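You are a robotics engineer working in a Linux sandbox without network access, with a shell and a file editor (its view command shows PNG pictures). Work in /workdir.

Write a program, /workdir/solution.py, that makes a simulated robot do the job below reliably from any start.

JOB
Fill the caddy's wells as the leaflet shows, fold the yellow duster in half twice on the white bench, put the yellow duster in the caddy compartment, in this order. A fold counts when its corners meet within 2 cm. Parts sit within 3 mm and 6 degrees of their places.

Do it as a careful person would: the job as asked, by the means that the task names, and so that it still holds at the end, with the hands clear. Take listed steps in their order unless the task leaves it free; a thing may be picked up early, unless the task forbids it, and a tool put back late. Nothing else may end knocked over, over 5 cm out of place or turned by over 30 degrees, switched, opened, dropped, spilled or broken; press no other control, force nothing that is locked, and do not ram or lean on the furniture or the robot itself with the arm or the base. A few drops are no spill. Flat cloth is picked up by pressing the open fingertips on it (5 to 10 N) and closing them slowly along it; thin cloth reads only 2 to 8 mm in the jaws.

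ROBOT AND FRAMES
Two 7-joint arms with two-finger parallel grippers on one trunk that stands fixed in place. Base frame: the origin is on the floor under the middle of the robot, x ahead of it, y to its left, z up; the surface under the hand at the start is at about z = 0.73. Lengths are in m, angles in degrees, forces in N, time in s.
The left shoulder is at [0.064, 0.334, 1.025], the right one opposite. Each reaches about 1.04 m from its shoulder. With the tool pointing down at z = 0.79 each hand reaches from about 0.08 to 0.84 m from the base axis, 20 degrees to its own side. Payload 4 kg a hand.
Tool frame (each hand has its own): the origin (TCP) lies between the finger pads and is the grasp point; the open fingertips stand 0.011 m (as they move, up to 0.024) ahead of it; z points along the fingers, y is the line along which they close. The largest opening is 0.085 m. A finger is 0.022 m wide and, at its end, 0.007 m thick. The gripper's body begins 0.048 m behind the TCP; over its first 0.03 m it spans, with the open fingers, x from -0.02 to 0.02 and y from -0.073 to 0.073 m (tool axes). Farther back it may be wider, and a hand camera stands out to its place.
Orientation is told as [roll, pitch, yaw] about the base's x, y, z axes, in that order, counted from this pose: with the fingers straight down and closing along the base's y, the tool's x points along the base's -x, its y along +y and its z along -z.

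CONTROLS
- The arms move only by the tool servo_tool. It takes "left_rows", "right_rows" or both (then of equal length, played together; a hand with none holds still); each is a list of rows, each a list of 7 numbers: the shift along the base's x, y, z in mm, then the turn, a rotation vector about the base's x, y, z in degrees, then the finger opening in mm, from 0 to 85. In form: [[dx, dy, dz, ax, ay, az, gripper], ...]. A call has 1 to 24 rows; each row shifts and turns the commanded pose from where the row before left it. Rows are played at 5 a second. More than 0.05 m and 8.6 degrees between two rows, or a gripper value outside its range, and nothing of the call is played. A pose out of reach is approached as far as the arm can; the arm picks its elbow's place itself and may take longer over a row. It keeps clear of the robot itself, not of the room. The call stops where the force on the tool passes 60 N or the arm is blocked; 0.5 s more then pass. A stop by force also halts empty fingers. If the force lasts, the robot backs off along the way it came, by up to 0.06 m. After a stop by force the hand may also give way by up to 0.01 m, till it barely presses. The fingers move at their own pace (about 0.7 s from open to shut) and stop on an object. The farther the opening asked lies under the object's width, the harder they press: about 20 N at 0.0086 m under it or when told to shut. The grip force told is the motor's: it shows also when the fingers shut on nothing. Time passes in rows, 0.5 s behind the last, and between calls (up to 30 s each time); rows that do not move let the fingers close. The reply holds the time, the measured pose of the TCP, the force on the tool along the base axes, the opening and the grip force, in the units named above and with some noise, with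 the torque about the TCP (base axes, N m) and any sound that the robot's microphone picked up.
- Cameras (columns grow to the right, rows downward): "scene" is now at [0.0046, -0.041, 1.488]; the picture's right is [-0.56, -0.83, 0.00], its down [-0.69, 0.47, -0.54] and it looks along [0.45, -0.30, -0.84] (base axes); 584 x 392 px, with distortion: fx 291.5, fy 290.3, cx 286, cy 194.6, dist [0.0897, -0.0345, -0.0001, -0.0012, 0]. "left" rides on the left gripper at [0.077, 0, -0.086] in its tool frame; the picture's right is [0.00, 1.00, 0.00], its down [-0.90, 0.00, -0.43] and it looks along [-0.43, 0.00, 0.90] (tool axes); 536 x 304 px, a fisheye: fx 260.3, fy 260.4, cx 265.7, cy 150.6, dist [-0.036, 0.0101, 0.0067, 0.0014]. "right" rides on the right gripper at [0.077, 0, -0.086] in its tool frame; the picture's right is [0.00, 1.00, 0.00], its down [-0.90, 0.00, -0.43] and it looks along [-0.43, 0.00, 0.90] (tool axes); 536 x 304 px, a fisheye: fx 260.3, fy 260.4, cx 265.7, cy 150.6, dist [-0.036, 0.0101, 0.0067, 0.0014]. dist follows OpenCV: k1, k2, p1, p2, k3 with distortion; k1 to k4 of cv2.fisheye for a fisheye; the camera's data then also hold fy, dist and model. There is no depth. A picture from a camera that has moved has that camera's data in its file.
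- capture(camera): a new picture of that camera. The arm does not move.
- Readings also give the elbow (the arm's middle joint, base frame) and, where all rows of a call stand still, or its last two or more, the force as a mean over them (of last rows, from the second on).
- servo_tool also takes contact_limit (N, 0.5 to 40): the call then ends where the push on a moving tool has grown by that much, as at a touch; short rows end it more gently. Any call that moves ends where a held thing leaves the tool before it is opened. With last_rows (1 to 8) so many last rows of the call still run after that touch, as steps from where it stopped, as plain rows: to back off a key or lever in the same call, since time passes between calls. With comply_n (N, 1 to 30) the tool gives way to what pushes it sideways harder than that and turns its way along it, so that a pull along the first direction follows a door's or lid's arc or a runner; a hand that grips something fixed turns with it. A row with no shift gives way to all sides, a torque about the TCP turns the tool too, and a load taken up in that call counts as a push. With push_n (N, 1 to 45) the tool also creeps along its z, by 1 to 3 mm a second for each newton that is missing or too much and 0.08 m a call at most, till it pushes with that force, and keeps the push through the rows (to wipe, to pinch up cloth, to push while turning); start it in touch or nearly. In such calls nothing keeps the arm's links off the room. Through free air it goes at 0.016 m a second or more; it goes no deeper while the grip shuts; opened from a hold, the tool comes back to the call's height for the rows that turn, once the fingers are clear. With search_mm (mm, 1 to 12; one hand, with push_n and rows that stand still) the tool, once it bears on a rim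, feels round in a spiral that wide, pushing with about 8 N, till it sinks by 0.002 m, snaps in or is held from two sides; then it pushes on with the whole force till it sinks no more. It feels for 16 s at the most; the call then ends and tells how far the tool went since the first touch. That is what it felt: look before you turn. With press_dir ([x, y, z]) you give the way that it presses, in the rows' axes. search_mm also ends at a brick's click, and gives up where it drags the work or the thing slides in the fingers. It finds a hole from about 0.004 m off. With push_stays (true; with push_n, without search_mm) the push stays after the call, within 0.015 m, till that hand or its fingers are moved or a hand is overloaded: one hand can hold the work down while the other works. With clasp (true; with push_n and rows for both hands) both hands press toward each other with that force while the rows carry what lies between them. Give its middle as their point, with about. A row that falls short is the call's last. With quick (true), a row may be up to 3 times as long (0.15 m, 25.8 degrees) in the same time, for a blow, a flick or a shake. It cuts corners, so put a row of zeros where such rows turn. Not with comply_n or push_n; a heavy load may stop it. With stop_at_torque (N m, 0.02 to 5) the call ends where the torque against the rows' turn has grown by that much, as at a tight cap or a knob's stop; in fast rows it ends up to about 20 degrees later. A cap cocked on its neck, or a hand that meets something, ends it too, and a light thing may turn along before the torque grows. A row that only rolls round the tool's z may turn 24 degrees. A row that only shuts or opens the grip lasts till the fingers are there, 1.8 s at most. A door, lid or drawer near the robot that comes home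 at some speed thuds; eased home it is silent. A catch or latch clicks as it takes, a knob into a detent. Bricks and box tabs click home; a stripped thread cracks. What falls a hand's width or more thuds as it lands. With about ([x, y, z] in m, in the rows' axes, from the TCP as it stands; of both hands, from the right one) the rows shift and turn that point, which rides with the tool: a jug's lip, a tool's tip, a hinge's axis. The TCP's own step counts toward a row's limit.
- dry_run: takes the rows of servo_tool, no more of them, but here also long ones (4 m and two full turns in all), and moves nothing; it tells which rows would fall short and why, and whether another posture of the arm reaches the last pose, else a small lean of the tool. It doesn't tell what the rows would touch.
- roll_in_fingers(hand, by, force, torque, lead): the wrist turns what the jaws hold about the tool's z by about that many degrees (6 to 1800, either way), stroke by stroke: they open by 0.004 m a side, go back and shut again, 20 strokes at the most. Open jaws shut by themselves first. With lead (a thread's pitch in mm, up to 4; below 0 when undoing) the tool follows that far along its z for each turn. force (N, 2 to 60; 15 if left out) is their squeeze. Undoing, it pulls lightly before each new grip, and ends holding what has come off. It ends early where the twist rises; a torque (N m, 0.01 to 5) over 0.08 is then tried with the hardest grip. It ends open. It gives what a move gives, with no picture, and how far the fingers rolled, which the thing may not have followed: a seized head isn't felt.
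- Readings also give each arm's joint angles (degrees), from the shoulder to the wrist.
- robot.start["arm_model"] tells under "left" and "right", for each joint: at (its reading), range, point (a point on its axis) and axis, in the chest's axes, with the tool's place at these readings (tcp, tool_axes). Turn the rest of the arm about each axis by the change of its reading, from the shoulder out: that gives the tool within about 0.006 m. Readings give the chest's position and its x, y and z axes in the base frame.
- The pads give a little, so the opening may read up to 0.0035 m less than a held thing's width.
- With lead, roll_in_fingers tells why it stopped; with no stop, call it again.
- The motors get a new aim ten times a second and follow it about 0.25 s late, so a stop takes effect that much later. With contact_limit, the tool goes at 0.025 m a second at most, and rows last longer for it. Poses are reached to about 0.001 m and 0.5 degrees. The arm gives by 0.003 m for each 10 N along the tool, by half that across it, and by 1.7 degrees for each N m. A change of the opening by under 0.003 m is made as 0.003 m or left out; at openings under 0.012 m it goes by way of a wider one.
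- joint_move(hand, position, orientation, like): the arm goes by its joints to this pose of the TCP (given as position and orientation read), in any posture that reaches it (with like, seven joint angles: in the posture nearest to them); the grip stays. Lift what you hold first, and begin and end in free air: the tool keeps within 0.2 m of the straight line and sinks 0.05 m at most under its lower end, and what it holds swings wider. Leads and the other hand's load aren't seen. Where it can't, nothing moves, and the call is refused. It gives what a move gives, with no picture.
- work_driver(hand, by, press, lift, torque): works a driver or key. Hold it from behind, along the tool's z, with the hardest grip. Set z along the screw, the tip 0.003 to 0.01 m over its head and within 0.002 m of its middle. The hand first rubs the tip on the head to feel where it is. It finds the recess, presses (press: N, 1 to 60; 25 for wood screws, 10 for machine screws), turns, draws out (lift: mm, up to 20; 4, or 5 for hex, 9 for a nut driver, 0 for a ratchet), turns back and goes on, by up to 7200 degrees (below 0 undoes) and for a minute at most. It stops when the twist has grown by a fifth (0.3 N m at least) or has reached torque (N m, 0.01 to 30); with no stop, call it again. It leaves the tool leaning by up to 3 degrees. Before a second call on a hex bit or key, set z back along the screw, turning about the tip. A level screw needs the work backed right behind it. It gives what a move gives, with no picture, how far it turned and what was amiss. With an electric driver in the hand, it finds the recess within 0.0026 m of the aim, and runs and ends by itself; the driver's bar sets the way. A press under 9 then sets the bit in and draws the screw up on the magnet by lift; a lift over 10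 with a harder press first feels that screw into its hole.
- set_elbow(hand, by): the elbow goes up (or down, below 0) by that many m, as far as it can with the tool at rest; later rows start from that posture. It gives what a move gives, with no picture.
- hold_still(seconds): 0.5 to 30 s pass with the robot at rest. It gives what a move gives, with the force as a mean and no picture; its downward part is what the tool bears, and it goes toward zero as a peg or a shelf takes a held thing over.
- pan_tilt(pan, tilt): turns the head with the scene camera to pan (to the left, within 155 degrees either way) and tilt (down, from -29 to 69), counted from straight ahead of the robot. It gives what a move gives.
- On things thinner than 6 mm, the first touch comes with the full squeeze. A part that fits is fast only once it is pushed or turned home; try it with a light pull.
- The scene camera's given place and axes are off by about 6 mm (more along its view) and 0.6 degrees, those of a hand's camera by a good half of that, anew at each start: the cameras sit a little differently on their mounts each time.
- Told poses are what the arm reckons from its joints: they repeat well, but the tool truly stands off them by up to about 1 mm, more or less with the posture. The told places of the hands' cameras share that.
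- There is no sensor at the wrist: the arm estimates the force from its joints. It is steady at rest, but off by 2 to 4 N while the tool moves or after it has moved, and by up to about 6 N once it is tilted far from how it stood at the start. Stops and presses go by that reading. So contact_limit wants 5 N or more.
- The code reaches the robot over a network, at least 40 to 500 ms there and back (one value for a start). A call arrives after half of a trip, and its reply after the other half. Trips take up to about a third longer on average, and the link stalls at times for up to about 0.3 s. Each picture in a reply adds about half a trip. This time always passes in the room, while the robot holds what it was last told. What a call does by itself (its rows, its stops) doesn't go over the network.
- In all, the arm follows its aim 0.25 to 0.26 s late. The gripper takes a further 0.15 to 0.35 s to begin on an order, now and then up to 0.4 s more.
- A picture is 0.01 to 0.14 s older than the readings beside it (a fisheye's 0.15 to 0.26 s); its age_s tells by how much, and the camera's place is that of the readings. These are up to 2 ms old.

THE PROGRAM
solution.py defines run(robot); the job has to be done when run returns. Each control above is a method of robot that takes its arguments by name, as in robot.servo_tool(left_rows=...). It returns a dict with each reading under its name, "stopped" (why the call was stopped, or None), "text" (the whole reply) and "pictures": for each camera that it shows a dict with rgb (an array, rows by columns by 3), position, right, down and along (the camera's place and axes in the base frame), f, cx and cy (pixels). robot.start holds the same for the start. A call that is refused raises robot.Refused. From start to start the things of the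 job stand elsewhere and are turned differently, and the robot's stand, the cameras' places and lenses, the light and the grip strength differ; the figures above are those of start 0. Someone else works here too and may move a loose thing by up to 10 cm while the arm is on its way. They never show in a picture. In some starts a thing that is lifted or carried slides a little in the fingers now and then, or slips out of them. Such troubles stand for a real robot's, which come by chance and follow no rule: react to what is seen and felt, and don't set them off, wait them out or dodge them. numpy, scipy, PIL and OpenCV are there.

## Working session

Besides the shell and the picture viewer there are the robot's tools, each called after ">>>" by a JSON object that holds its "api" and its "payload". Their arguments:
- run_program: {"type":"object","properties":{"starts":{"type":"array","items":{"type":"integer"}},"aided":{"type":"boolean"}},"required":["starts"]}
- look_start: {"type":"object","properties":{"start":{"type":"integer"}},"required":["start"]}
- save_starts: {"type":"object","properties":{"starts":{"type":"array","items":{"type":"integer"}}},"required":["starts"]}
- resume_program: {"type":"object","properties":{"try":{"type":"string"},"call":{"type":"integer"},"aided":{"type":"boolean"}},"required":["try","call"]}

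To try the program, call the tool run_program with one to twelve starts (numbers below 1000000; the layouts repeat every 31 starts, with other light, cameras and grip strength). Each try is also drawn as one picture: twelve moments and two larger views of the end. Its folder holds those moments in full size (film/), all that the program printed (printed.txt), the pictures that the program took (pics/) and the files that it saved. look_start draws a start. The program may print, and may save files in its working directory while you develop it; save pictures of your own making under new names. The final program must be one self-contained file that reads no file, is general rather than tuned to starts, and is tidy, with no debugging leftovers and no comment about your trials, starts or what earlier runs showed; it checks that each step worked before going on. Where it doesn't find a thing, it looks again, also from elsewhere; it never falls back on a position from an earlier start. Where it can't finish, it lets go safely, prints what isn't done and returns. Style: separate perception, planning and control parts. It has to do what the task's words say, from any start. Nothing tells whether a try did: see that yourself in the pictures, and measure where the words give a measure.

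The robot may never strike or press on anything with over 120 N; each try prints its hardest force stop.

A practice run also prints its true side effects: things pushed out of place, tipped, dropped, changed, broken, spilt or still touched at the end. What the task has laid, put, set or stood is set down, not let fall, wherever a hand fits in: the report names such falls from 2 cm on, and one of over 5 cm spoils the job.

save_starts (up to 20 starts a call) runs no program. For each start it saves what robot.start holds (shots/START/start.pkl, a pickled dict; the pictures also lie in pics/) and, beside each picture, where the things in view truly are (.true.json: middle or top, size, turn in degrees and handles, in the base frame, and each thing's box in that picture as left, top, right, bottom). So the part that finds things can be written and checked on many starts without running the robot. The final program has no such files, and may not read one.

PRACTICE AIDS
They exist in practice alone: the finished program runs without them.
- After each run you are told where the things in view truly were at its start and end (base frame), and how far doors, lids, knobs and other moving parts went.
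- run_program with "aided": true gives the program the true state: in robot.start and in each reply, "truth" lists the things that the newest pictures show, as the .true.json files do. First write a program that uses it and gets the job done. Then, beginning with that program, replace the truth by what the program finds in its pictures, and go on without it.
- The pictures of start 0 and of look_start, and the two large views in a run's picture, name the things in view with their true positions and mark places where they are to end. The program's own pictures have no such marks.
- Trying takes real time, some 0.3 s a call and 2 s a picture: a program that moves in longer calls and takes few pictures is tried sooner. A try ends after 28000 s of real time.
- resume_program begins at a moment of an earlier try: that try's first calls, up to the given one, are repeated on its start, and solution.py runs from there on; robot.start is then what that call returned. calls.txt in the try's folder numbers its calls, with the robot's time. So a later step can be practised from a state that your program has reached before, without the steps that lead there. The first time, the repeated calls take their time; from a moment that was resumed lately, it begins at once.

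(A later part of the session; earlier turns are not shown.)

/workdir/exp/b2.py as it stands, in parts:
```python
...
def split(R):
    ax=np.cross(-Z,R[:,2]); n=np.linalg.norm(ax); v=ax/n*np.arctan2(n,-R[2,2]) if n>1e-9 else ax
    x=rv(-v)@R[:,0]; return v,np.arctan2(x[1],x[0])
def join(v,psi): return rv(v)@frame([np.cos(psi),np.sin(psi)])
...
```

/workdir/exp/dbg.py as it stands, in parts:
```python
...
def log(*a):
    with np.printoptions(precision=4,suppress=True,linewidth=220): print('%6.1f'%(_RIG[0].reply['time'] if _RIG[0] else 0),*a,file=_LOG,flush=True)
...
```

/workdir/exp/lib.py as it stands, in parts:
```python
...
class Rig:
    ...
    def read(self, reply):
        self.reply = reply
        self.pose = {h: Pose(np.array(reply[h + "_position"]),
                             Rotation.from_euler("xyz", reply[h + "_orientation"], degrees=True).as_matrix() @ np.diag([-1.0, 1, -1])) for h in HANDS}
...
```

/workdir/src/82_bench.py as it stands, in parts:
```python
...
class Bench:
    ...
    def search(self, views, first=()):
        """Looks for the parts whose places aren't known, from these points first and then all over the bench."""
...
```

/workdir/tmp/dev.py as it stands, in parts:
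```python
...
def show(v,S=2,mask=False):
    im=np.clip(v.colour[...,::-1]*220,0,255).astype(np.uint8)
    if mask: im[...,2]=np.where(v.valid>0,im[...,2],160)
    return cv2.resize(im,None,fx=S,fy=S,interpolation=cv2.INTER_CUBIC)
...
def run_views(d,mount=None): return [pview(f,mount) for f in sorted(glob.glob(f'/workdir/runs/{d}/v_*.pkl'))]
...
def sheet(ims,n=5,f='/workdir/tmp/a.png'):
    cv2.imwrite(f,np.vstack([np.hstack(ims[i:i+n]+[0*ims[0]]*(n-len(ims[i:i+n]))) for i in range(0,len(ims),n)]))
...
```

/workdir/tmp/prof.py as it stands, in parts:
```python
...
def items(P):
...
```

```bash
cd /workdir && cat src/55_parts.py; cat exp/dbg.py exp/cl.py exp/f1.py
```

```text
# --------------------------------------------------------------------------------------
# Perception: the parts
# --------------------------------------------------------------------------------------

SURE, LIKELY = 0.42, 0.3
NO_CURVE = (np.zeros((0, 3)), np.zeros((0, 3)))


def unhidden(part, eye, points):
    """Which points of a part's surface the part itself doesn't hide from an eye in its frame."""
    rays = points[:, None] + unit(eye - points)[:, None] * np.arange(0.002, 0.06, 0.002)[:, None]
    return np.all(length(rays[..., :2]) >= radius_of(part, rays[..., 2]) - 0.0002, axis=1)


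def part_edges(part, eye):
    """The flanks and the rims of a part that make edges, seen from an eye in its frame."""
    profile = np.array([(0.0, part.profile[0][1]), *part.profile, (0.0, height_of(part))])
    spokes = along(np.linspace(0, 2 * np.pi, 48, endpoint=False))
    flanks, rims, facing = [NO_CURVE], [], []
    for (r0, z0), (r1, z1) in zip(profile, profile[1:]):
        facing.append((z1 - z0) * (spokes @ eye - r0) > (r1 - r0) * (eye[2] - z0))
        if z1 - z0 > 0.003 and 0 < facing[-1].sum() < len(spokes):
            grazing = (r0 + (r1 - r0) / (z1 - z0) * (eye[2] - z0)) / length(eye[:2])
            for spoke in along(heading(eye) + np.arccos(grazing) * np.array([-1, 1])):
                flanks.append(segment(r0 * spoke + UP * z0, r1 * spoke + UP * z1, int((z1 - z0) / 0.002)))
    for (r, z), below, above in zip(part.profile, facing, facing[1:]):
        shows = (below | above) if z == height_of(part) else (below != above)
        rims.append((UP * z + r * spokes[shows], np.cross(UP, spokes[shows])))
    return [(points[unhidden(part, eye, points)], tangents[unhidden(part, eye, points)])
            for points, tangents in (joined(flanks), joined(rims))]


def views_of(views, point, most=6):
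    """The nearest of the views that show a point."""
    showing = [view for view in views if view.sample(view.valid, point[None])[1][0]]
    return sorted(showing, key=lambda view: length(view.camera.p - point))[:most]


def nudged(pose, pivot, axes, values):
    """A pose shifted along three axes and turned about them through a point of its own."""
    R = turn(axes @ values[3:6]) @ pose.R
    return Pose(place(pose, pivot) + axes @ values[:3] - R @ pivot, R)


def refine_part(views, part, pose, spread, reaches):
    """The part's pose near a guess, and the share of its edges that show there."""
    curves = [(view, curve) for view in views for curve in part_edges(part, local_to(pose, view.camera.p))]

    def model(v):
        frame = nudged(pose, UP * height_of(part) / 2, np.eye(3), v)
        return [placed_outline(view, frame, curve) for view, curve in curves]

    fit = fit_outlines(model, np.zeros(6), spread, reaches)
    flanks, rims = 1 - np.sum((fit.shown - fit.hits)[::2]) / max(fit.shown[::2].sum(), 12), share_found(fit, slice(1, None, 2))
    return nudged(pose, UP * height_of(part) / 2, np.eye(3), fit.values), min(share_found(fit), rims + 0.15, flanks + 0.3)


def surface_colours(view, part, pose, points, normals):
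    """The colours at points of a part, and how squarely the view shows each."""
    eye = local_to(pose, view.camera.p)
    colours, shown = view.sample(view.colour, place(pose, points))
    return colours, np.maximum(np.sum(unit(eye - points) * normals, axis=1) - 0.15, 0) * shown * unhidden(part, eye, points)


def colour_agreement(views, part, pose):
    """From 0 to 1: how well the colours where the part would show are the part's."""
    heights = np.linspace(part.profile[0][1] + 0.004, height_of(part) - 0.002, 14)
    if part.label:
        heights = heights[(heights < part.label[0] - 0.003) | (heights > part.label[1] + 0.003)]
    points, tangents = joined(circle(UP * z, radius_of(part, z), 16) for z in heights)
    lid = circle(UP * height_of(part), 0.6 * part.profile[-1][0], 16)[0]
    points, normals = np.vstack([points, lid]), np.vstack([np.cross(tangents, UP), np.tile(UP, (16, 1))])
    bands = np.searchsorted([top for top, _ in part.bands], points[:, 2])
    total = weight = 0.0
    for view in views:
        colours, facing = surface_colours(view, part, pose, points, normals)
        match = np.choose(bands, [likeness(colours, colour, 0.5) for _, colour in part.bands])
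        total, weight = total + match @ facing, weight + facing.sum()
    return total / max(weight, 1.0)


def find_label(views, part, pose):
    """The turn about its axis that gives the part's pose its label, and from 0 to 1 how much of that shows."""
    low, high, colour = part.label
    angles = np.radians(np.arange(0, 360, 2))
    heights = np.linspace(max(low, part.profile[0][1] + 0.002), high, 5) + np.linspace(-0.001, 0.001, 5)
    normals = np.tile(along(angles), (len(heights), 1))
    points = normals * radius_of(part, high) + UP * np.repeat(heights, len(angles))[:, None]
    body, step = tint(colour_of(part, high)), tint(colour) - tint(colour_of(part, high))
    step[0] *= colour == WHITE
    votes = np.zeros(len(angles))
    for view in views:
        colours, facing = surface_colours(view, part, pose, points, normals)
        shares = np.clip((tint(colours) - body) @ step / (step @ step), 0, 1).reshape(len(heights), -1)
        facing = facing.reshape(len(heights), -1)
        votes += np.clip(np.max(shares * (facing > 0), axis=0) * 4 - 1.6, -1, 1) * facing.mean(axis=0)
    apart = abs(wrap(angles[:, None] - angles))
    scores = ((apart < LABEL_ARC / 2) + 0.02 * np.cos(apart)) @ votes
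    shown = (apart[np.argmax(scores)] < LABEL_ARC / 2) @ np.maximum(votes, 0)
    return wrap(angles[np.argmax(scores)] - np.pi), min(shown / 12, 1.0)


def is_lying(pose):
    return abs(pose.R[2, 2]) < 0.7


def flipped(part, pose):
    """The pose with the part's two ends changed over."""
    return Pose(place(pose, UP * height_of(part)), pose.R * [1.0, -1.0, -1.0])


def lying_pose(part, middle, yaw, support):
    R = turn(UP * yaw) @ turn([0.0, np.pi / 2, 0.0])
    return Pose(level(middle, support + radius_of(part)) - R[:, 2] * height_of(part) / 2, R)


def peaks(score, count, apart):
    """The cells of the highest peaks of a map."""
    rows, columns = np.nonzero(score == ndimage.maximum_filter(score, apart))
    order = np.argsort(-score[rows, columns])[:count]
    return list(zip(rows[order], columns[order]))


def weakest_side(grid, layer, sides, yaw=0.0):
    """For an outline set on each cell in turn, the step down across it, mostly by its weakest side."""
    steps = [grid.match(layer, *contrast_marks(side, 0.004), yaw) for side in sides]
    return np.min(steps, axis=0) + 0.3 * np.mean(steps, axis=0)


def sides_lying(part):
    """The outline from above of a part that lies along x: its foot, one flank, its top and the other flank."""
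    heights = np.linspace(0.002, height_of(part) - 0.001, 12)
    flank = np.column_stack([heights - height_of(part) / 2, radius_of(part, heights), 0 * heights])
    other, forward = flank * [1, -1, 1], np.tile([1.0, 0.0, 0.0], (12, 1))
    return [segment(flank[0], other[0], 8), (other, forward), segment(other[-1], flank[-1], 8), (flank, -forward)]


def part_guesses(views, part, grid, ground, free):
    """Likely poses of a part, standing or lying, on the free cells of a grid."""
    radius, height = radius_of(part), height_of(part)
    if part.bands[0][1] == WHITE:
        images = {WHITE: [np.clip(view.colour.min(axis=2), 0.6, 1.2) for view in views]}
        quarters = list(zip(*(np.split(column, 4) for column in circle(np.zeros(3), radius, 32))))
        standing = weakest_side(grid, grid.paint(views, images[WHITE], ground + height, 0.8), quarters)
    else:
        images = {colour: [likeness(view.colour, colour, 0.5) for view in views] for _, colour in part.bands}
        standing = sum(grid.match(grid.paint(views, images[colour_of(part, z)], ground + z),
                                  circle(np.zeros(3), 0.7 * radius_of(part, z), 12)[0], np.ones(12))
                       for z in np.linspace(0.1, 1.0, 5) * height)
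    guesses = [upright(*grid.points[cell][:2], ground[cell], 0.0) for cell in peaks(np.where(free, standing, -9), 3, 9)]
    layer = sum(grid.paint(views, pictures, ground + radius + 0.004, np.median(pictures[0]))
                for colour, pictures in images.items() if colour != STEEL)
    yaws = np.radians(np.arange(0, 360, 15))
    lying = np.array([weakest_side(grid, layer, sides_lying(part), yaw) for yaw in yaws])
    for cell in peaks(np.where(free, lying.max(axis=0), -9), 2, 15):
        guess = lying_pose(part, grid.points[cell], yaws[np.argmax(lying[(slice(None), *cell)])], ground[cell])
        guesses += [guess, flipped(part, guess)]
    return guesses


def clear_views(views, point, bodies):
    """The views that show a point, without the bodies that stand before it."""
    def before(view):
        return [body for body in bodies if length(body - view.camera.p).min() < length(point - view.camera.p)]

    return [view.without(before(view)) for view in views_of(views, point)]


def check_part(views, scene, part, guess):
    """The guess refined on the views that show it, and from 0 to 1 how sure that is the part.

    A single view can't tell height or lean, so these then stay as guessed. The views disagree a little,
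    so each of them is judged by its own fit.
    """
    views = clear_views(views, place(guess, UP * height_of(part) * 0.7), scene.bodies(without=[part]))
    if not views:
        return guess, 0.0
    sunk = float(scene.ground(guess.p) - guess.p[2])
    shape = stub_of(part, min(sunk, WELL_DEPTH)) if sunk > 0.003 and guess.R[2, 2] > 0.8 else part
    rise, lean = (0.004, 0.03 if is_lying(guess) else 0.08) if len(views) > 1 else (0.0004, 0.004)
    lean = (lean, lean, 0.15 if is_lying(guess) else 1e-4)
    pose, _ = refine_part(views, shape, guess, (0.004, 0.004, rise, *lean), (7, 4))
    pose, share = refine_part(views, shape, pose, (0.002, 0.002, rise, *lean), (3, 2, 2))
    colour = np.sqrt(colour_agreement(views, shape, pose))
    if share * colour > 0.15:
        shares = [refine_part([view], shape, pose, (0.001, 0.001, 0.001, 0.02, 0.02, 1e-4), (4, 3, 2))[1] for view in views]
        share = max(share, np.mean(np.sort(shares)[len(shares) // 4:]))
    return pose, share * colour


def is_seated(views, scene, part, well):
    """Whether the part stands upright in this well, right down on its floor."""
    seat = scene.seat(well)
    views = clear_views(views, place(seat, UP * height_of(part)), scene.bodies(without=[part]))
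    if not views:
        return False
    pose, share = refine_part(views, stub_of(part), seat, (0.0004, 0.0004, 0.004, 0.02, 0.02, 1e-4), (7, 4, 3, 2))
    log('SEATED',part.name,round(share,2),round((pose.p[2]-seat.p[2])*1000,1),round(colour_agreement(views, stub_of(part), pose),2))
    return share > 0.4 and abs(pose.p[2] - seat.p[2]) < 0.003 and colour_agreement(views, stub_of(part), pose) > 0.2


def right_way_up(views, part, pose):
    """The white tube looks the same from both ends but for its stripe."""
    if part.bands[0][1] != WHITE:
        return pose
    views = views_of(views, middle_of(part, pose))
    other = flipped(part, pose)
    return other if find_label(views, part, other)[1] > find_label(views, part, pose)[1] + 0.1 else pose


def settled(scene, part, pose):
    """A part seen nearly upright and nearly on the ground stands on it. The more slender, the better its lean shows."""
    ground = float(scene.ground(pose.p, radius_of(part, 0.0) * 0.5))
    if pose.R[2, 2] > np.cos(0.3 * radius_of(part) / height_of(part)) and abs(pose.p[2] - ground) < 0.004:
        return upright(*middle_of(part, pose)[:2], ground, 0.0)
    return pose


def leaning_guesses(part, near):
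    """Poses with the middle about that of another, leaning every way."""
    middle = middle_of(part, near)
    for lean, angle in itertools.product(np.radians([25, 50]), np.radians(np.arange(0, 360, 45))):
        R = turn(along(angle) * lean)
        yield Pose(middle - R[:, 2] * height_of(part) / 2, R)


def find_parts(views, scene, least):
    """Enters in the scene those of the missing parts that the views show at least this surely."""
    grid = Grid(scene.bench, (-BENCH_DEPTH / 2, BENCH_DEPTH / 2), (-BENCH_WIDTH / 2, BENCH_WIDTH / 2 + 0.01), 0.003)
    x, y, _ = np.moveaxis(local_to(scene.leaflet, grid.points), -1, 0)
    free, ground = (x < 0) | (y > LEAFLET_WIDTH / 2), scene.ground(grid.points)
    for part in sorted(scene.missing(), key=lambda part: part.bands[0][1] == WHITE):
        for body in scene.bodies():
            free[grid.cells(body)] = False

        def best_of(guesses):
            return max((check_part(views, scene, part, guess) for guess in guesses
                        if len(views_of(views, middle_of(part, guess))) > 1), key=lambda found: found[1], default=(None, 0.0))

        guesses = part_guesses(views, part, grid, ground, ndimage.binary_erosion(free, iterations=2))
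        pose, score = best_of(guesses + [moved(scene.seat(len(scene.filled)), UP * height) for height in (0.0, 0.008)])
        if score <= SURE and colour_agreement(views_of(views, middle_of(part, guesses[0])), part, guesses[0]) > 0.2:
            pose, score = best_of(leaning_guesses(part, guesses[0]))
        if score > least:
            scene.parts[part] = settled(scene, part, right_way_up(views, part, pose))


def refine_held(view, part, hold, spread):
    """A held part's pose in the tool frame near a guess, and from 0 to 1 how well it fits."""
    for reaches, share in (((8, 5, 3), 1.0), ((3, 2, 2), 0.5)):
        curves = part_edges(part, local_to(compose(view.tool, hold), view.camera.p))
        guess = hold

        def model(v):
            frame = compose(view.tool, nudged(guess, UP * height_of(part) / 2, np.eye(3), v))
            return [placed_outline(view, frame, curve) for curve in curves]

        fit = fit_outlines(model, np.zeros(6), np.array(spread) * share, reaches)
        hold = nudged(guess, UP * height_of(part) / 2, np.eye(3), fit.values)
    return hold, share_found(fit) * colour_agreement([view], part, compose(view.tool, hold)) ** 0.25


def find_held(view, part, hold):
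    """A held part's pose in the tool frame, and how well it fits.

    One picture hardly tells depth and lean, so these stay as they were unless the part has clearly slid.
    """
    firm, share = refine_held(view, part, hold, (0.003, 0.001, 0.0004, 0.005, 0.005, 0.002))
    starts = [nudged(hold, UP * height_of(part) / 2, np.eye(3), np.array([0, 0, slide, 0, lean, 0]))
              for slide in (0.0, 0.007, 0.014) for lean in (0.0, 0.2, -0.2)]
    slid, slid_share = max((refine_held(view, part, start, (0.004, 0.001, 0.004, 0.008, 0.08, 0.002)) for start in starts),
                           key=lambda found: found[1])
    apart = abs(slid.p[2] - firm.p[2]) > 0.002 or slid.R[:, 2] @ firm.R[:, 2] < np.cos(np.radians(2.5))
    return (slid, slid_share) if apart and slid_share > share + 0.08 else (firm, share)
import os as _os, pickle as _pk, time as _time, traceback as _tb
START=int(_os.getcwd().split('start')[-1].split('_')[0]) if 'start' in _os.getcwd() else 0
_LOG=open('log.txt','w'); _RIG=[None]; TRUTH={}
def log(*a):
    with np.printoptions(precision=4,suppress=True,linewidth=220): print('%6.1f'%(_RIG[0].reply['time'] if _RIG[0] else 0),*a,file=_LOG,flush=True)
class _Spy:
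    def __init__(s,r): s._r=r; s.n=0; s.last=r.start; s._t(r.start)
    def _t(s,o): TRUTH.update({t['name']:t for t in o.get('truth',[])})
    def __getattr__(s,k):
        f=getattr(s._r,k)
        if k in('start','Refused'): return f
        def call(**a):
            s.n+=1; o=f(**a); s.last=o; s._t(o)
            if o.get('stopped'): log('STOP',s.n,k,o['stopped'][:110])
            if k=='dry_run' and any('would fall short' in x for x in o): log('DRY',s.n,o['text'][:260].replace('\n',' '))
            if 'sound' in o['text'].lower() or 'thud' in o['text'].lower(): log('SOUND',s.n,[l for l in o['text'].split('\n') if 'sound' in l.lower() or 'thud' in l.lower()])
            return o
        return call
_init=Rig.__init__
def _init2(s,r): _init(s,r); _RIG[0]=s
Rig.__init__=_init2
_view=Rig.view_of
def _view2(s,camera,picture):
    v=_view(s,camera,picture); v.tag='%03d_%s'%(s.robot.n,camera)
    import inspect
    _pk.dump(dict(pic={k:x for k,x in picture.items()},tool=None if v.tool is None else tuple(v.tool),opening=v.opening,mount=s.mount.get(camera),truth=s.robot.last.get('truth'),time=s.reply['time'],
                  by=[f.function for f in inspect.stack()[1:6]]),open('v_'+v.tag+'.pkl','wb'))
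    return v
Rig.view_of=_view2
_play=Rig.play
def _play2(s,tracks,**o):
    r=_play(s,tracks,**o)
    if r and 'fell short' in r: log('SHORT',s.robot.n,[(h,s.pose[h].p,tracks[h][-1][0].p,np.round(s.reply[h+'_joint angles'])) for h in tracks],s.reply['text'][:200].replace('\n',' '))
    return r
Rig.play=_play2
_run=globals().get('run')
def run(robot):
    try: (globals().get('run2') or _run)(_Spy(robot))
    except Exception: log('EXC',_tb.format_exc()[-700:].replace('\n',' | '))
    log('END cpu',round(_time.process_time()))
_sb=Setback.__init__
def _sb2(s,*a): _sb(s,*a); log('SETBACK',*a)
Setback.__init__=_sb2
_B=[None]
def MM(p):
    b=_B[0].scene.bench; return ' '.join('(%d %d)'%tuple(np.round(x[:2]*1000)) for x in local_to(b,np.reshape(p,(-1,3))))
def rel(tag,pinches=None):
    B=_B[0]; d={t['name']:t for t in B.rig.robot.last.get('truth',[])}.get('yellow duster') if 'pictures' in B.rig.robot.last and B.rig.robot.last['pictures'] else None
    if not d:
        o=B.rig.robot.capture(camera='right'); B.rig.view_of('right',o['pictures']['right']); d={t['name']:t for t in o.get('truth',[])}.get('yellow duster')
    if not d: log('REL',tag,'not seen'); return
    c0=np.array(d['own_corners']); c=local_to(B.scene.bench,c0)*1000; D=np.linalg.norm(c[:,None]-c[None],axis=2); x=''
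    if pinches: x=[int(round(abs((c0[k]-pinches[h].anchor)@pinches[h].across)*1000)) for h in HANDS for k in sorted(sorted(range(4),key=lambda k:length(c0[k]-pinches[h].anchor))[:2],key=lambda k:-c[k,0])]
    if tag in('fold1','swung'): x='gap %d'%np.sort(D,axis=1)[:,1].max()
    log('REL',tag,' '.join('(%d %d %d)'%tuple(np.round(v)) for v in c),'max',round(D.max()),'top',round(d['top_z']*1000-730),x)
def truth_bench(robot):
    B=Bench(robot); _B[0]=B; B.find_scene(); S=B.scene; T=TRUTH
    t=T['white bench']; S.bench=upright(*t['top'][:2],BENCH_TOP,np.radians(t['yaw']+90))
    t=T.get('polishing project board'); S.board=upright(*t['centre'][:2],BOARD_TOP,np.radians(t['yaw']+90)) if t else Pose(place(S.bench,[-.095,.18,0]),S.bench.R)
    for p in PARTS:
        t=T.get(p.name); S.parts[p]=upright(*t['centre'][:2],t['centre'][2]-height_of(p)/2,0) if t else upright(*place(S.bench,[0.1,0.33,0]),0)
    return B
# full job with logs; variants by start
_fs=Bench.survey
def _survey(B):
    _B[0]=B; order=_fs(B); S=B.scene
    def err(p): t=TRUTH.get(p.name); return t and float(round(length(middle_of(p,S.parts[p])-t['centre'])*1000,1))
    log('SURVEY',[p.name[0] for p in order],[err(p) for p in PARTS],B.rig.mount[B.hand]*1000); return order
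Bench.survey=_survey
_co=Filler.carry_out
def _co2(F,t): log('MOVE',t.part.name,t.well,t.hand,round(t.cost,1),round(np.degrees(np.arcsin(t.pick.R[2,0]))),np.round(F.rig.reply[t.hand+'_joint angles'])); _co(F,t)
Filler.carry_out=_co2
```

```bash
cd /workdir && cut -c1-220 runs/044_start376/log.txt; cat runs/044_start376/printed.txt; ls runs/044_start376 | tr '\n' ' '; cat tmp/cv.py tmp/cw.py
```

```text
  22.2 CALIBRATED left 0.99
  40.9 SURVEY ['g', 'o', 'b', 'w', 'r'] [1.1, 0.6, 1.0, 0.9, 1.5] [-0.2918 -3.389   1.7082 -3.1048 -6.0541 -1.5784]
  40.9 MOVE green wax pot 0 left 0.0 0 [  45.   10.   18.  122.   -4.   48. -144.]
  51.4 TAKE green wax pot 0.69 [ 0.0795 -0.1895  0.3078]
  61.7 SIGHT 0.69 [-0.3015  0.5656  0.0012] 0.0 0.6 0.0408
  63.2 STOP 50 servo_tool stopped in row 11 (left hand): the force on the tool changed by as much as was asked; the commanded pose now l
  66.0 DOWN [-0.2409  0.2159  0.1005] [0.2 0.9 2. ]
  72.0 SEATED green wax pot 0.63 0.4 0.44
  72.0 MOVE orange polish bottle 1 left 1.2 -20 [  33.   23.   22.  118.  -13.   40. -133.]
  78.1 TAKE orange polish bottle 0.66 [ 0.6829 -0.5957 -0.179 ]
  86.6 STOP 68 servo_tool stopped in row 14 (left hand): the held thing left the tool; the commanded pose is now the measured one
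  90.0 SETBACK the left hand did not get there: stopped in row 14 (left hand): the held thing left the tool; the commanded pose is now the measured one
 109.3 MOVE orange polish bottle None left 7.9 40 [-20.  45. -41.  73.  29.  72. 120.]
 118.0 TAKE orange polish bottle 0.68 [ 0.2882 -0.7389  0.0042]
 136.1 SIGHT 0.61 [-0.2115  0.0922  0.2678] -0.0 0.0 0.03
 136.1 STOP 97 servo_tool stopped in row 10 (left hand): the force on the tool changed by as much as was asked; the commanded pose now l
 151.5 PUT orange polish bottle 0.59 [ 0.8721  0.7998 -1.2874]
 151.5 MOVE orange polish bottle 1 left 0.0 0 [ 40.  17.   5. 112.  -2.  51.   6.]
 156.4 TAKE orange polish bottle 0.73 [-0.4485  0.1049  0.1544]
 166.8 SIGHT 0.67 [-0.6089 -0.3547 -0.0489] 0.3 0.3 0.0291
 168.2 STOP 124 servo_tool stopped in row 12 (left hand): the force on the tool changed by as much as was asked; the commanded pose now l
 171.2 DOWN [ 0.3859  0.5115 -0.3483] [0.1 0.9 1.7]
 177.2 SEATED orange polish bottle 0.76 -0.0 0.7
 177.2 MOVE blue polish bottle 2 left 0.6 -12 [ 27.  27.  10. 110.  -7.  44.   7.]
 182.9 TAKE blue polish bottle 0.87 [-0.5538  0.2387 -0.034 ]
 194.4 SIGHT 0.49 [12.2997  1.2387 13.3455] -23.0 0.7 0.0296
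 194.4 SETBACK it can't be set down as it lies in the fingers
 198.5 SIGHT 0.52 [-2.1847  0.7524  2.2436] 8.5 0.0 0.0296
 201.5 SIGHT 0.39 [-0.3642  0.1565 -0.1988] -0.0 0.6 0.0296
 201.5 STOP 151 servo_tool stopped in row 11 (left hand): the force on the tool changed by as much as was asked; the commanded pose now l
 217.6 MOVE blue polish bottle 2 left 0.6 -12 [48. 27.  4. 96. -3. 57. -3.]
 223.2 TAKE blue polish bottle 0.8 [-0.1032 -0.3533 -0.1419]
 234.3 SETBACK it could not be made out in the fingers
 239.2 SHORT 179 [('left', array([0.2919, 0.098 , 0.8289]), array([0.2853, 0.103 , 0.8174]), array([ 51.,  27.,  -4., 121.,  19.,  40.,  29.]))] time: 239.2 left_position: [0.2919, 0.098, 0.8289] left_orientation: [-2.6,
 239.2 SETBACK the left hand did not get there: the arm fell short
 245.2 SHORT 184 [('left', array([0.2846, 0.103 , 0.8816]), array([0.2881, 0.0987, 0.8895]), array([ 47.,  21.,  -8., 117.,  14.,  52.,  35.]))] time: 245.2 left_position: [0.2846, 0.103, 0.8816] left_orientation: [0.2, 
 252.9 MOVE blue polish bottle 2 left 0.6 -12 [48. 27.  4. 96. -2. 57. -4.]
 258.7 TAKE blue polish bottle 0.78 [-0.3008  1.7488  0.1301]
 270.2 SIGHT 0.5 [-0.4476 -0.3032 -0.2451] 0.0 40.8 0.0296
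 270.2 SETBACK it can't be set down as it lies in the fingers
 273.9 SIGHT 0.6 [ 0.2008  0.1795 -0.1697] 0.1 0.4 0.0296
 273.9 STOP 210 servo_tool stopped in row 11 (left hand): the force on the tool changed by as much as was asked; the commanded pose now l
 289.1 MOVE blue polish bottle None left 4.0 0 [43. 38.  2. 75. -1. 67. -2.]
 294.9 TAKE blue polish bottle 0.83 [-0.047  -0.3662  0.1982]
 305.1 SIGHT 0.66 [-0.5485 -0.1386 -0.3222] 0.0 0.1 0.03
 305.1 STOP 236 servo_tool stopped in row 11 (left hand): the force on the tool changed by as much as was asked; the commanded pose now l
 318.2 PUT blue polish bottle 0.8 [ 0.563   0.486  -0.7134]
 318.2 MOVE blue polish bottle None left 4.0 0 [43. 32.  2. 87. -1. 61. -1.]
 323.2 TAKE blue polish bottle 0.84 [-0.2573  0.0805  0.232 ]
 333.6 SIGHT 0.65 [-0.0489  0.0684 -0.4654] -0.1 0.3 0.03
 333.6 STOP 261 servo_tool stopped in row 11 (left hand): the force on the tool changed by as much as was asked; the commanded pose now l
 346.9 PUT blue polish bottle 0.79 [ 0.3131 -0.094  -1.1503]
 346.9 MOVE blue polish bottle None left 4.0 0 [42. 32.  1. 86. -1. 61. -2.]
 351.9 TAKE blue polish bottle 0.83 [-0.0345 -0.0312  0.1854]
 362.3 SIGHT 0.65 [ 0.1504 -0.2398 -0.3716] -0.1 0.2 0.03
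 362.3 STOP 286 servo_tool stopped in row 11 (left hand): the force on the tool changed by as much as was asked; the commanded pose now l
 375.5 PUT blue polish bottle 0.81 [ 0.0925  0.3331 -0.7619]
 375.5 MOVE blue polish bottle None left 4.0 0 [42. 32. -0. 86.  0. 61. -2.]
 380.5 TAKE blue polish bottle 0.84 [0.0482 0.0931 0.1999]
 390.7 SIGHT 0.7 [-0.1195 -0.2852 -0.3495] -0.0 0.4 0.03
 390.7 STOP 311 servo_tool stopped in row 11 (left hand): the force on the tool changed by as much as was asked; the commanded pose now l
 403.8 PUT blue polish bottle 0.8 [ 0.3069 -0.0111 -0.569 ]
 403.8 MOVE blue polish bottle None left 4.0 0 [41. 32. -1. 86.  1. 61. -2.]
 408.8 TAKE blue polish bottle 0.84 [-0.2193 -0.1361  0.1753]
 419.2 SIGHT 0.63 [-0.0993 -0.3226 -0.2495] 0.0 0.3 0.0296
 419.2 STOP 336 servo_tool stopped in row 11 (left hand): the force on the tool changed by as much as was asked; the commanded pose now l
 433.4 PUT blue polish bottle 0.8 [ 0.2565  0.2345 -0.7061]
 433.4 MOVE blue polish bottle None left 4.0 0 [40. 32. -2. 86.  1. 61. -2.]
 438.6 TAKE blue polish bottle 0.85 [-0.0497 -0.06    0.1705]
 448.8 SIGHT 0.66 [-0.2881 -0.2143 -0.0923] 0.1 0.3 0.0296
 448.8 STOP 362 servo_tool stopped in row 11 (left hand): the force on the tool changed by as much as was asked; the commanded pose now l
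 461.9 PUT blue polish bottle 0.78 [ 0.3648  0.1028 -1.0188]
 461.9 MOVE blue polish bottle None left 4.0 0 [40. 32. -3. 86.  2. 62. -3.]
 466.9 TAKE blue polish bottle 0.77 [ 0.0059 -0.0699  0.1445]
 477.1 SIGHT 0.69 [ 0.3675 -0.0926 -0.3581] -0.0 0.3 0.0296
 477.1 STOP 387 servo_tool stopped in row 11 (left hand): the force on the tool changed by as much as was asked; the commanded pose now l
 490.4 PUT blue polish bottle 0.79 [ 0.2337  0.4132 -0.8234]
 490.4 MOVE blue polish bottle None left 4.0 0 [40. 32. -3. 86.  2. 61. -4.]
 495.4 TAKE blue polish bottle 0.78 [-0.4007 -0.0955  0.1633]
 505.4 SIGHT 0.67 [ 0.0598 -0.3615 -0.5117] -0.1 0.4 0.0296
 505.4 STOP 412 servo_tool stopped in row 11 (left hand): the force on the tool changed by as much as was asked; the commanded pose now l
 518.5 PUT blue polish bottle 0.76 [ 0.3749  0.3544 -1.    ]
 518.5 MOVE blue polish bottle None left 4.0 0 [39. 32. -4. 86.  2. 61. -3.]
 523.5 TAKE blue polish bottle 0.77 [-0.2009  0.2151  0.1175]
 533.9 SIGHT 0.68 [ 0.1307 -0.3586 -0.3574] -0.0 0.2 0.0296
 533.9 STOP 437 servo_tool stopped in row 11 (left hand): the force on the tool changed by as much as was asked; the commanded pose now l
 547.3 PUT blue polish bottle 0.75 [ 0.4369  0.3624 -1.6077]
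 547.3 SETBACK the blue polish bottle would not go into its well
 547.3 EXC Traceback (most recent call last): |   File "solution.py", line 2540, in worked |     step(*arguments) |     ~~~~^^^^^^^^^^^^ |   File "solution.py", line 1979, in fill_all |     self.fill(part) |     ~~~~~~~~
 550.6 END cpu 35
orange polish bottle: the left hand did not get there: stopped in row 14 (left hand): the held thing left the tool; the commanded pose is now the measured one
blue polish bottle: it can't be set down as it lies in the fingers
blue polish bottle: it could not be made out in the fingers
blue polish bottle: it can't be set down as it lies in the fingers
Stopped: the blue polish bottle would not go into its well
Not done: fill the caddy's wells; fold the duster in half; fold it in half again; put it in the compartment
calls.txt film film.png log.txt pics printed.txt solution.py v_000_left.pkl v_000_right.pkl v_000_scene.pkl v_006_left.pkl v_010_left.pkl v_013_left.pkl v_016_left.pkl v_019_left.pkl v_022_left.pkl v_025_left.pkl v_028_left.pkl v_031_left.pkl v_034_left.pkl v_040_left.pkl v_048_left.pkl v_056_left.pkl v_062_left.pkl v_075_left.pkl v_079_left.pkl v_086_left.pkl v_096_left.pkl v_103_left.pkl v_108_left.pkl v_114_left.pkl v_122_left.pkl v_130_left.pkl v_136_left.pkl v_144_left.pkl v_147_left.pkl v_150_left.pkl v_159_left.pkl v_162_left.pkl v_168_left.pkl v_176_left.pkl v_188_left.pkl v_191_left.pkl v_197_left.pkl v_205_left.pkl v_206_scene.pkl v_209_left.pkl v_218_left.pkl v_221_left.pkl v_227_left.pkl v_235_left.pkl v_242_left.pkl v_246_left.pkl v_252_left.pkl v_260_left.pkl v_267_left.pkl v_271_left.pkl v_277_left.pkl v_285_left.pkl v_292_left.pkl v_296_left.pkl v_302_left.pkl v_310_left.pkl v_317_left.pkl v_321_left.pkl v_327_left.pkl v_335_left.pkl v_342_left.pkl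 v_347_left.pkl v_353_left.pkl v_361_left.pkl v_368_left.pkl v_372_left.pkl v_378_left.pkl v_386_left.pkl v_393_left.pkl v_397_left.pkl v_403_left.pkl v_411_left.pkl v_418_left.pkl v_422_left.pkl v_428_left.pkl v_436_left.pkl v_443_left.pkl v_447_left.pkl from plan import *
# usage: cv.py RUN start:caller:index ... : pictures by the calling function
run=sys.argv[1]; ims=[]; S=float(os.environ.get('S',.7)); C=int(os.environ.get('C',4))
for arg in sys.argv[2:]:
    s,fn,idx=arg.split(':'); V=[v for v in run_views(f'{run}_start{s}') if fn in v.by[1:3]]
    for v in [V[int(i)] for i in idx.split(',') if -len(V)<=int(i)<len(V)]:
        im=show(v,2); t=v.truth and v.truth.get('yellow duster')
        if t: dots(im,v.project(np.array(t['own_corners'])),2,(255,0,0),2)
        im=cv2.resize(im,None,fx=S/2,fy=S/2,interpolation=cv2.INTER_AREA); cv2.putText(im,s+' '+v.tag[:3]+' '+v.by[1]+' '+v.by[2],(3,12),0,0.45,(0,0,255),1); ims.append(im)
ims+=[0*ims[0]]*(-len(ims)%C)
sheet(ims,C)
from plan import *
# usage: cw.py RUN n starts... : last n right-hand pictures, full
run=sys.argv[1]; a,b=(int(x) if x else None for x in sys.argv[2].split(':')); ims=[]; S=float(os.environ.get('S',.6)); C=int(os.environ.get('C',4))
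for s in sys.argv[3:]:
    V=[v for v in run_views(f'{run}_start{s}') if os.environ.get('CAM','right') in v.tag][a:b]
    for v in V:
        im=show(v,2); t=v.truth.get('yellow duster')
        if t: dots(im,v.project(np.array(t['own_corners'])),2,(255,0,0),2)
        im=cv2.resize(im,None,fx=S/2,fy=S/2,interpolation=cv2.INTER_AREA); cv2.putText(im,s+' '+v.tag[:3]+' '+v.by[1]+' '+v.by[2],(3,12),0,0.45,(0,0,255),1); ims.append(im)
    ims+=[0*ims[0]]*(-len(ims)%C)
sheet(ims,C)
```

```bash
cd /workdir && cat > tmp/ct.py <<'E'
from plan import *
# usage: ct.py RUN_startN tag... : pictures by tag
run=sys.argv[1]; ims=[]; S=float(os.environ.get('S',.9)); C=int(os.environ.get('C',3))
V={v.tag[:3]+v.tag[4]:v for v in run_views(run)}
for t in sys.argv[2:]:
    v=[V[k] for k in V if k.startswith(t)][0]
    im=show(v,2); im=cv2.resize(im,(int(536*S),int(304*S)),interpolation=cv2.INTER_AREA); cv2.putText(im,v.tag[:3]+' '+v.by[1]+' '+v.by[2],(3,12),0,0.45,(0,0,255),1); ims.append(im)
    if os.environ.get('T'):
        print(t,{k:(np.round(x.get('centre',0),4).tolist(),x.get('tilt'),x.get('yaw')) for k,x in (v.truth or {}).items() if any(w in k for w in os.environ['T'].split(','))}, v.tool and v.tool.p.round(4))
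ims+=[0*ims[0]]*(-len(ims)%C)
sheet(ims,C)
E
T=blue,caddy python3 tmp/ct.py 044_start376 136 144 147 150 168 176 188 205 209; sed -n 165,186p runs/044_start376/calls.txt | cut -c1-200
```

```text
136 {'wooden caddy': ([0.402, 0.099, 0.752], 0, -47.0), 'blue polish bottle': ([0.533, -0.033, 0.768], 0, -109.0), 'caddy compartment': (0, None, -47.0)} [ 0.5335 -0.0325  0.8416]
144 {'wooden caddy': ([0.402, 0.099, 0.752], 0, -47.0), 'blue polish bottle': ([0.476, 0.153, 0.809], 9, -143.0), 'caddy compartment': (0, None, -47.0)} [0.4771 0.1528 0.8375]
147 {'wooden caddy': ([0.402, 0.099, 0.752], 0, -47.0), 'blue polish bottle': ([0.397, -0.025, 0.804], 15, -172.0), 'caddy compartment': (0, None, -47.0)} [ 0.3957 -0.0365  0.8311]
150 {'wooden caddy': ([0.402, 0.099, 0.752], 0, -47.0), 'blue polish bottle': ([0.342, 0.038, 0.806], 7, -172.0), 'caddy compartment': (0, None, -47.0)} [0.3409 0.0308 0.8338]
168 {'wooden caddy': ([0.402, 0.099, 0.752], 0, -47.0), 'blue polish bottle': ([0.342, 0.042, 0.783], 0, -174.0), 'caddy compartment': (0, None, -47.0)} [0.3416 0.0431 0.856 ]
176 {'wooden caddy': ([0.43, 0.113, 0.752], 0, -44.0), 'blue polish bottle': ([0.474, 0.148, 0.799], 22, 156.0), 'caddy compartment': (0, None, -44.0)} [0.4748 0.1535 0.8365]
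188 {'wooden caddy': ([0.429, 0.113, 0.752], 0, -44.0), 'blue polish bottle': ([0.305, 0.099, 0.783], 0, 117.0), 'caddy compartment': (0, None, -44.0)} [0.3068 0.0777 0.9194]
205 {'wooden caddy': ([0.429, 0.113, 0.752], 0, -44.0), 'blue polish bottle': ([0.477, 0.154, 0.825], 0, 86.0), 'caddy compartment': (0, None, -44.0)} [0.4772 0.1538 0.8367]
209 {'wooden caddy': ([0.429, 0.113, 0.752], 0, -44.0), 'blue polish bottle': ([0.433, -0.005, 0.804], 0, 76.0), 'caddy compartment': (0, None, -44.0)} [ 0.4327 -0.0044  0.816 ]
165 220.8 s servo_tool
166 222.2 s servo_tool
167 223.2 s hold_still
168 223.3 s capture
169 224.4 s servo_tool
170 227.5 s servo_tool
171 229.2 s servo_tool
172 230.2 s hold_still
173 231.4 s servo_tool
174 233.2 s servo_tool
175 234.3 s hold_still
176 234.3 s capture
177 237.1 s servo_tool
178 238.1 s hold_still
179 239.2 s hold_still
180 240.1 s servo_tool
181 241.3 s servo_tool
182 242.4 s hold_still
183 244.1 s servo_tool
184 245.2 s hold_still
185 246.8 s servo_tool
186 249.2 s servo_tool
```

View /workdir/tmp/a.png

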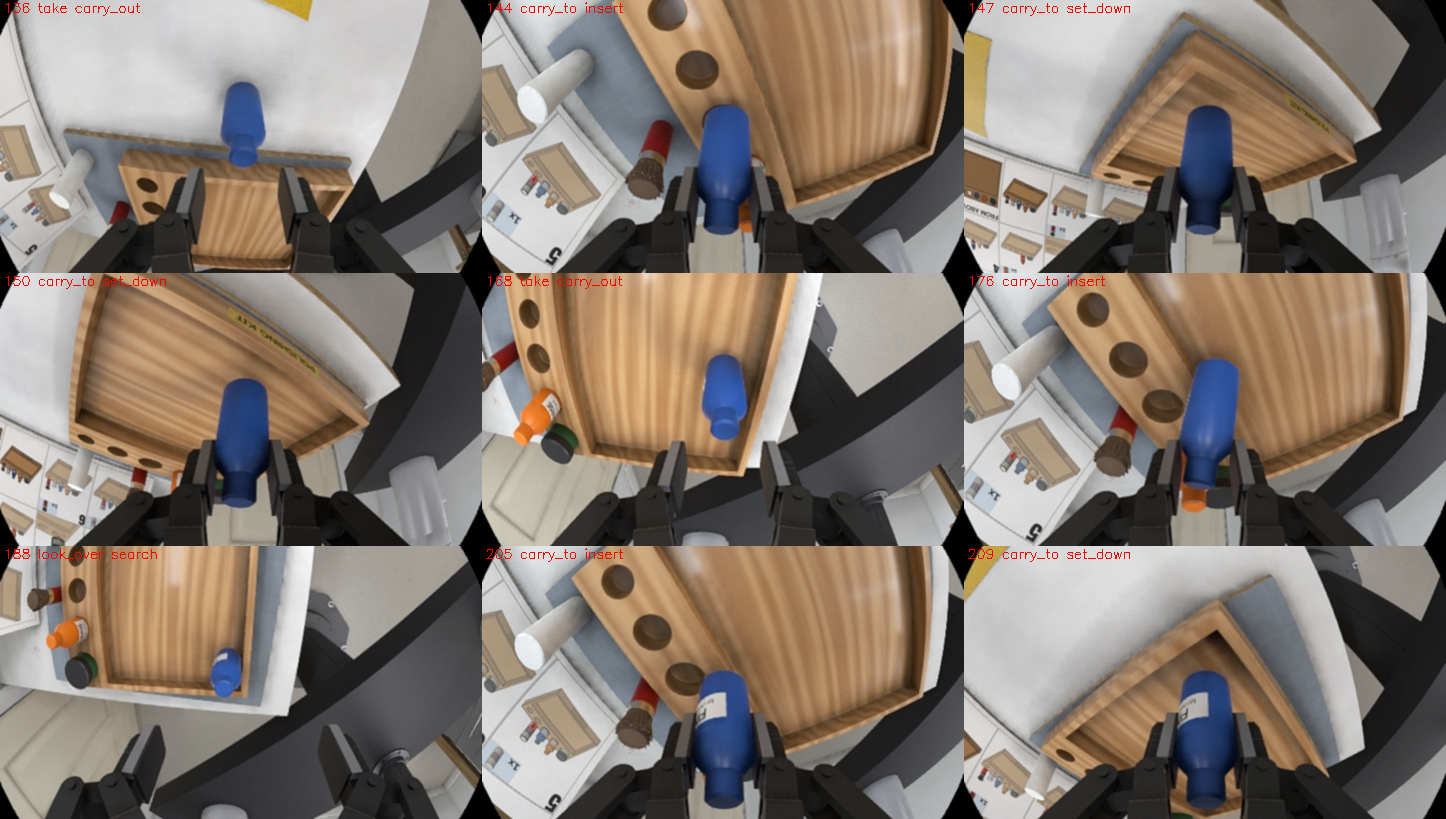

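```bash
cd /workdir && python3 - <<'E'
import glob,re
n=0; carries=0
for f in sorted(glob.glob('runs/*/log.txt')):
    L=open(f).read().split('\n')
    ev=[]
    for l in L:
        if 'SIGHT' in l:
            carries+=1
            m=re.search(r'SIGHT (\S+) \[(.*?)\] (\S+) (\S+)',l)
            if not m: continue
            d=[float(x) for x in m.group(2).split()]
            if max(map(abs,d))>2.5 or abs(float(m.group(3)))>3 or float(m.group(4))>4: ev.append(l.strip()[:70])
        if 'left the tool' in l and 'STOP' in l: ev.append(l.strip()[:50]+' SLIP')
        if 'SETBACK' in l and ('fingers' in l or 'where it was' in l): ev.append(l.strip()[:70])
    if ev: print(f[5:-8],' | '.join(ev)[:330])
print(carries)
E
```

```text
Traceback (most recent call last):
  File "<stdin>", line 12, in <module>
ValueError: could not convert string to float: '[0.3796'
```

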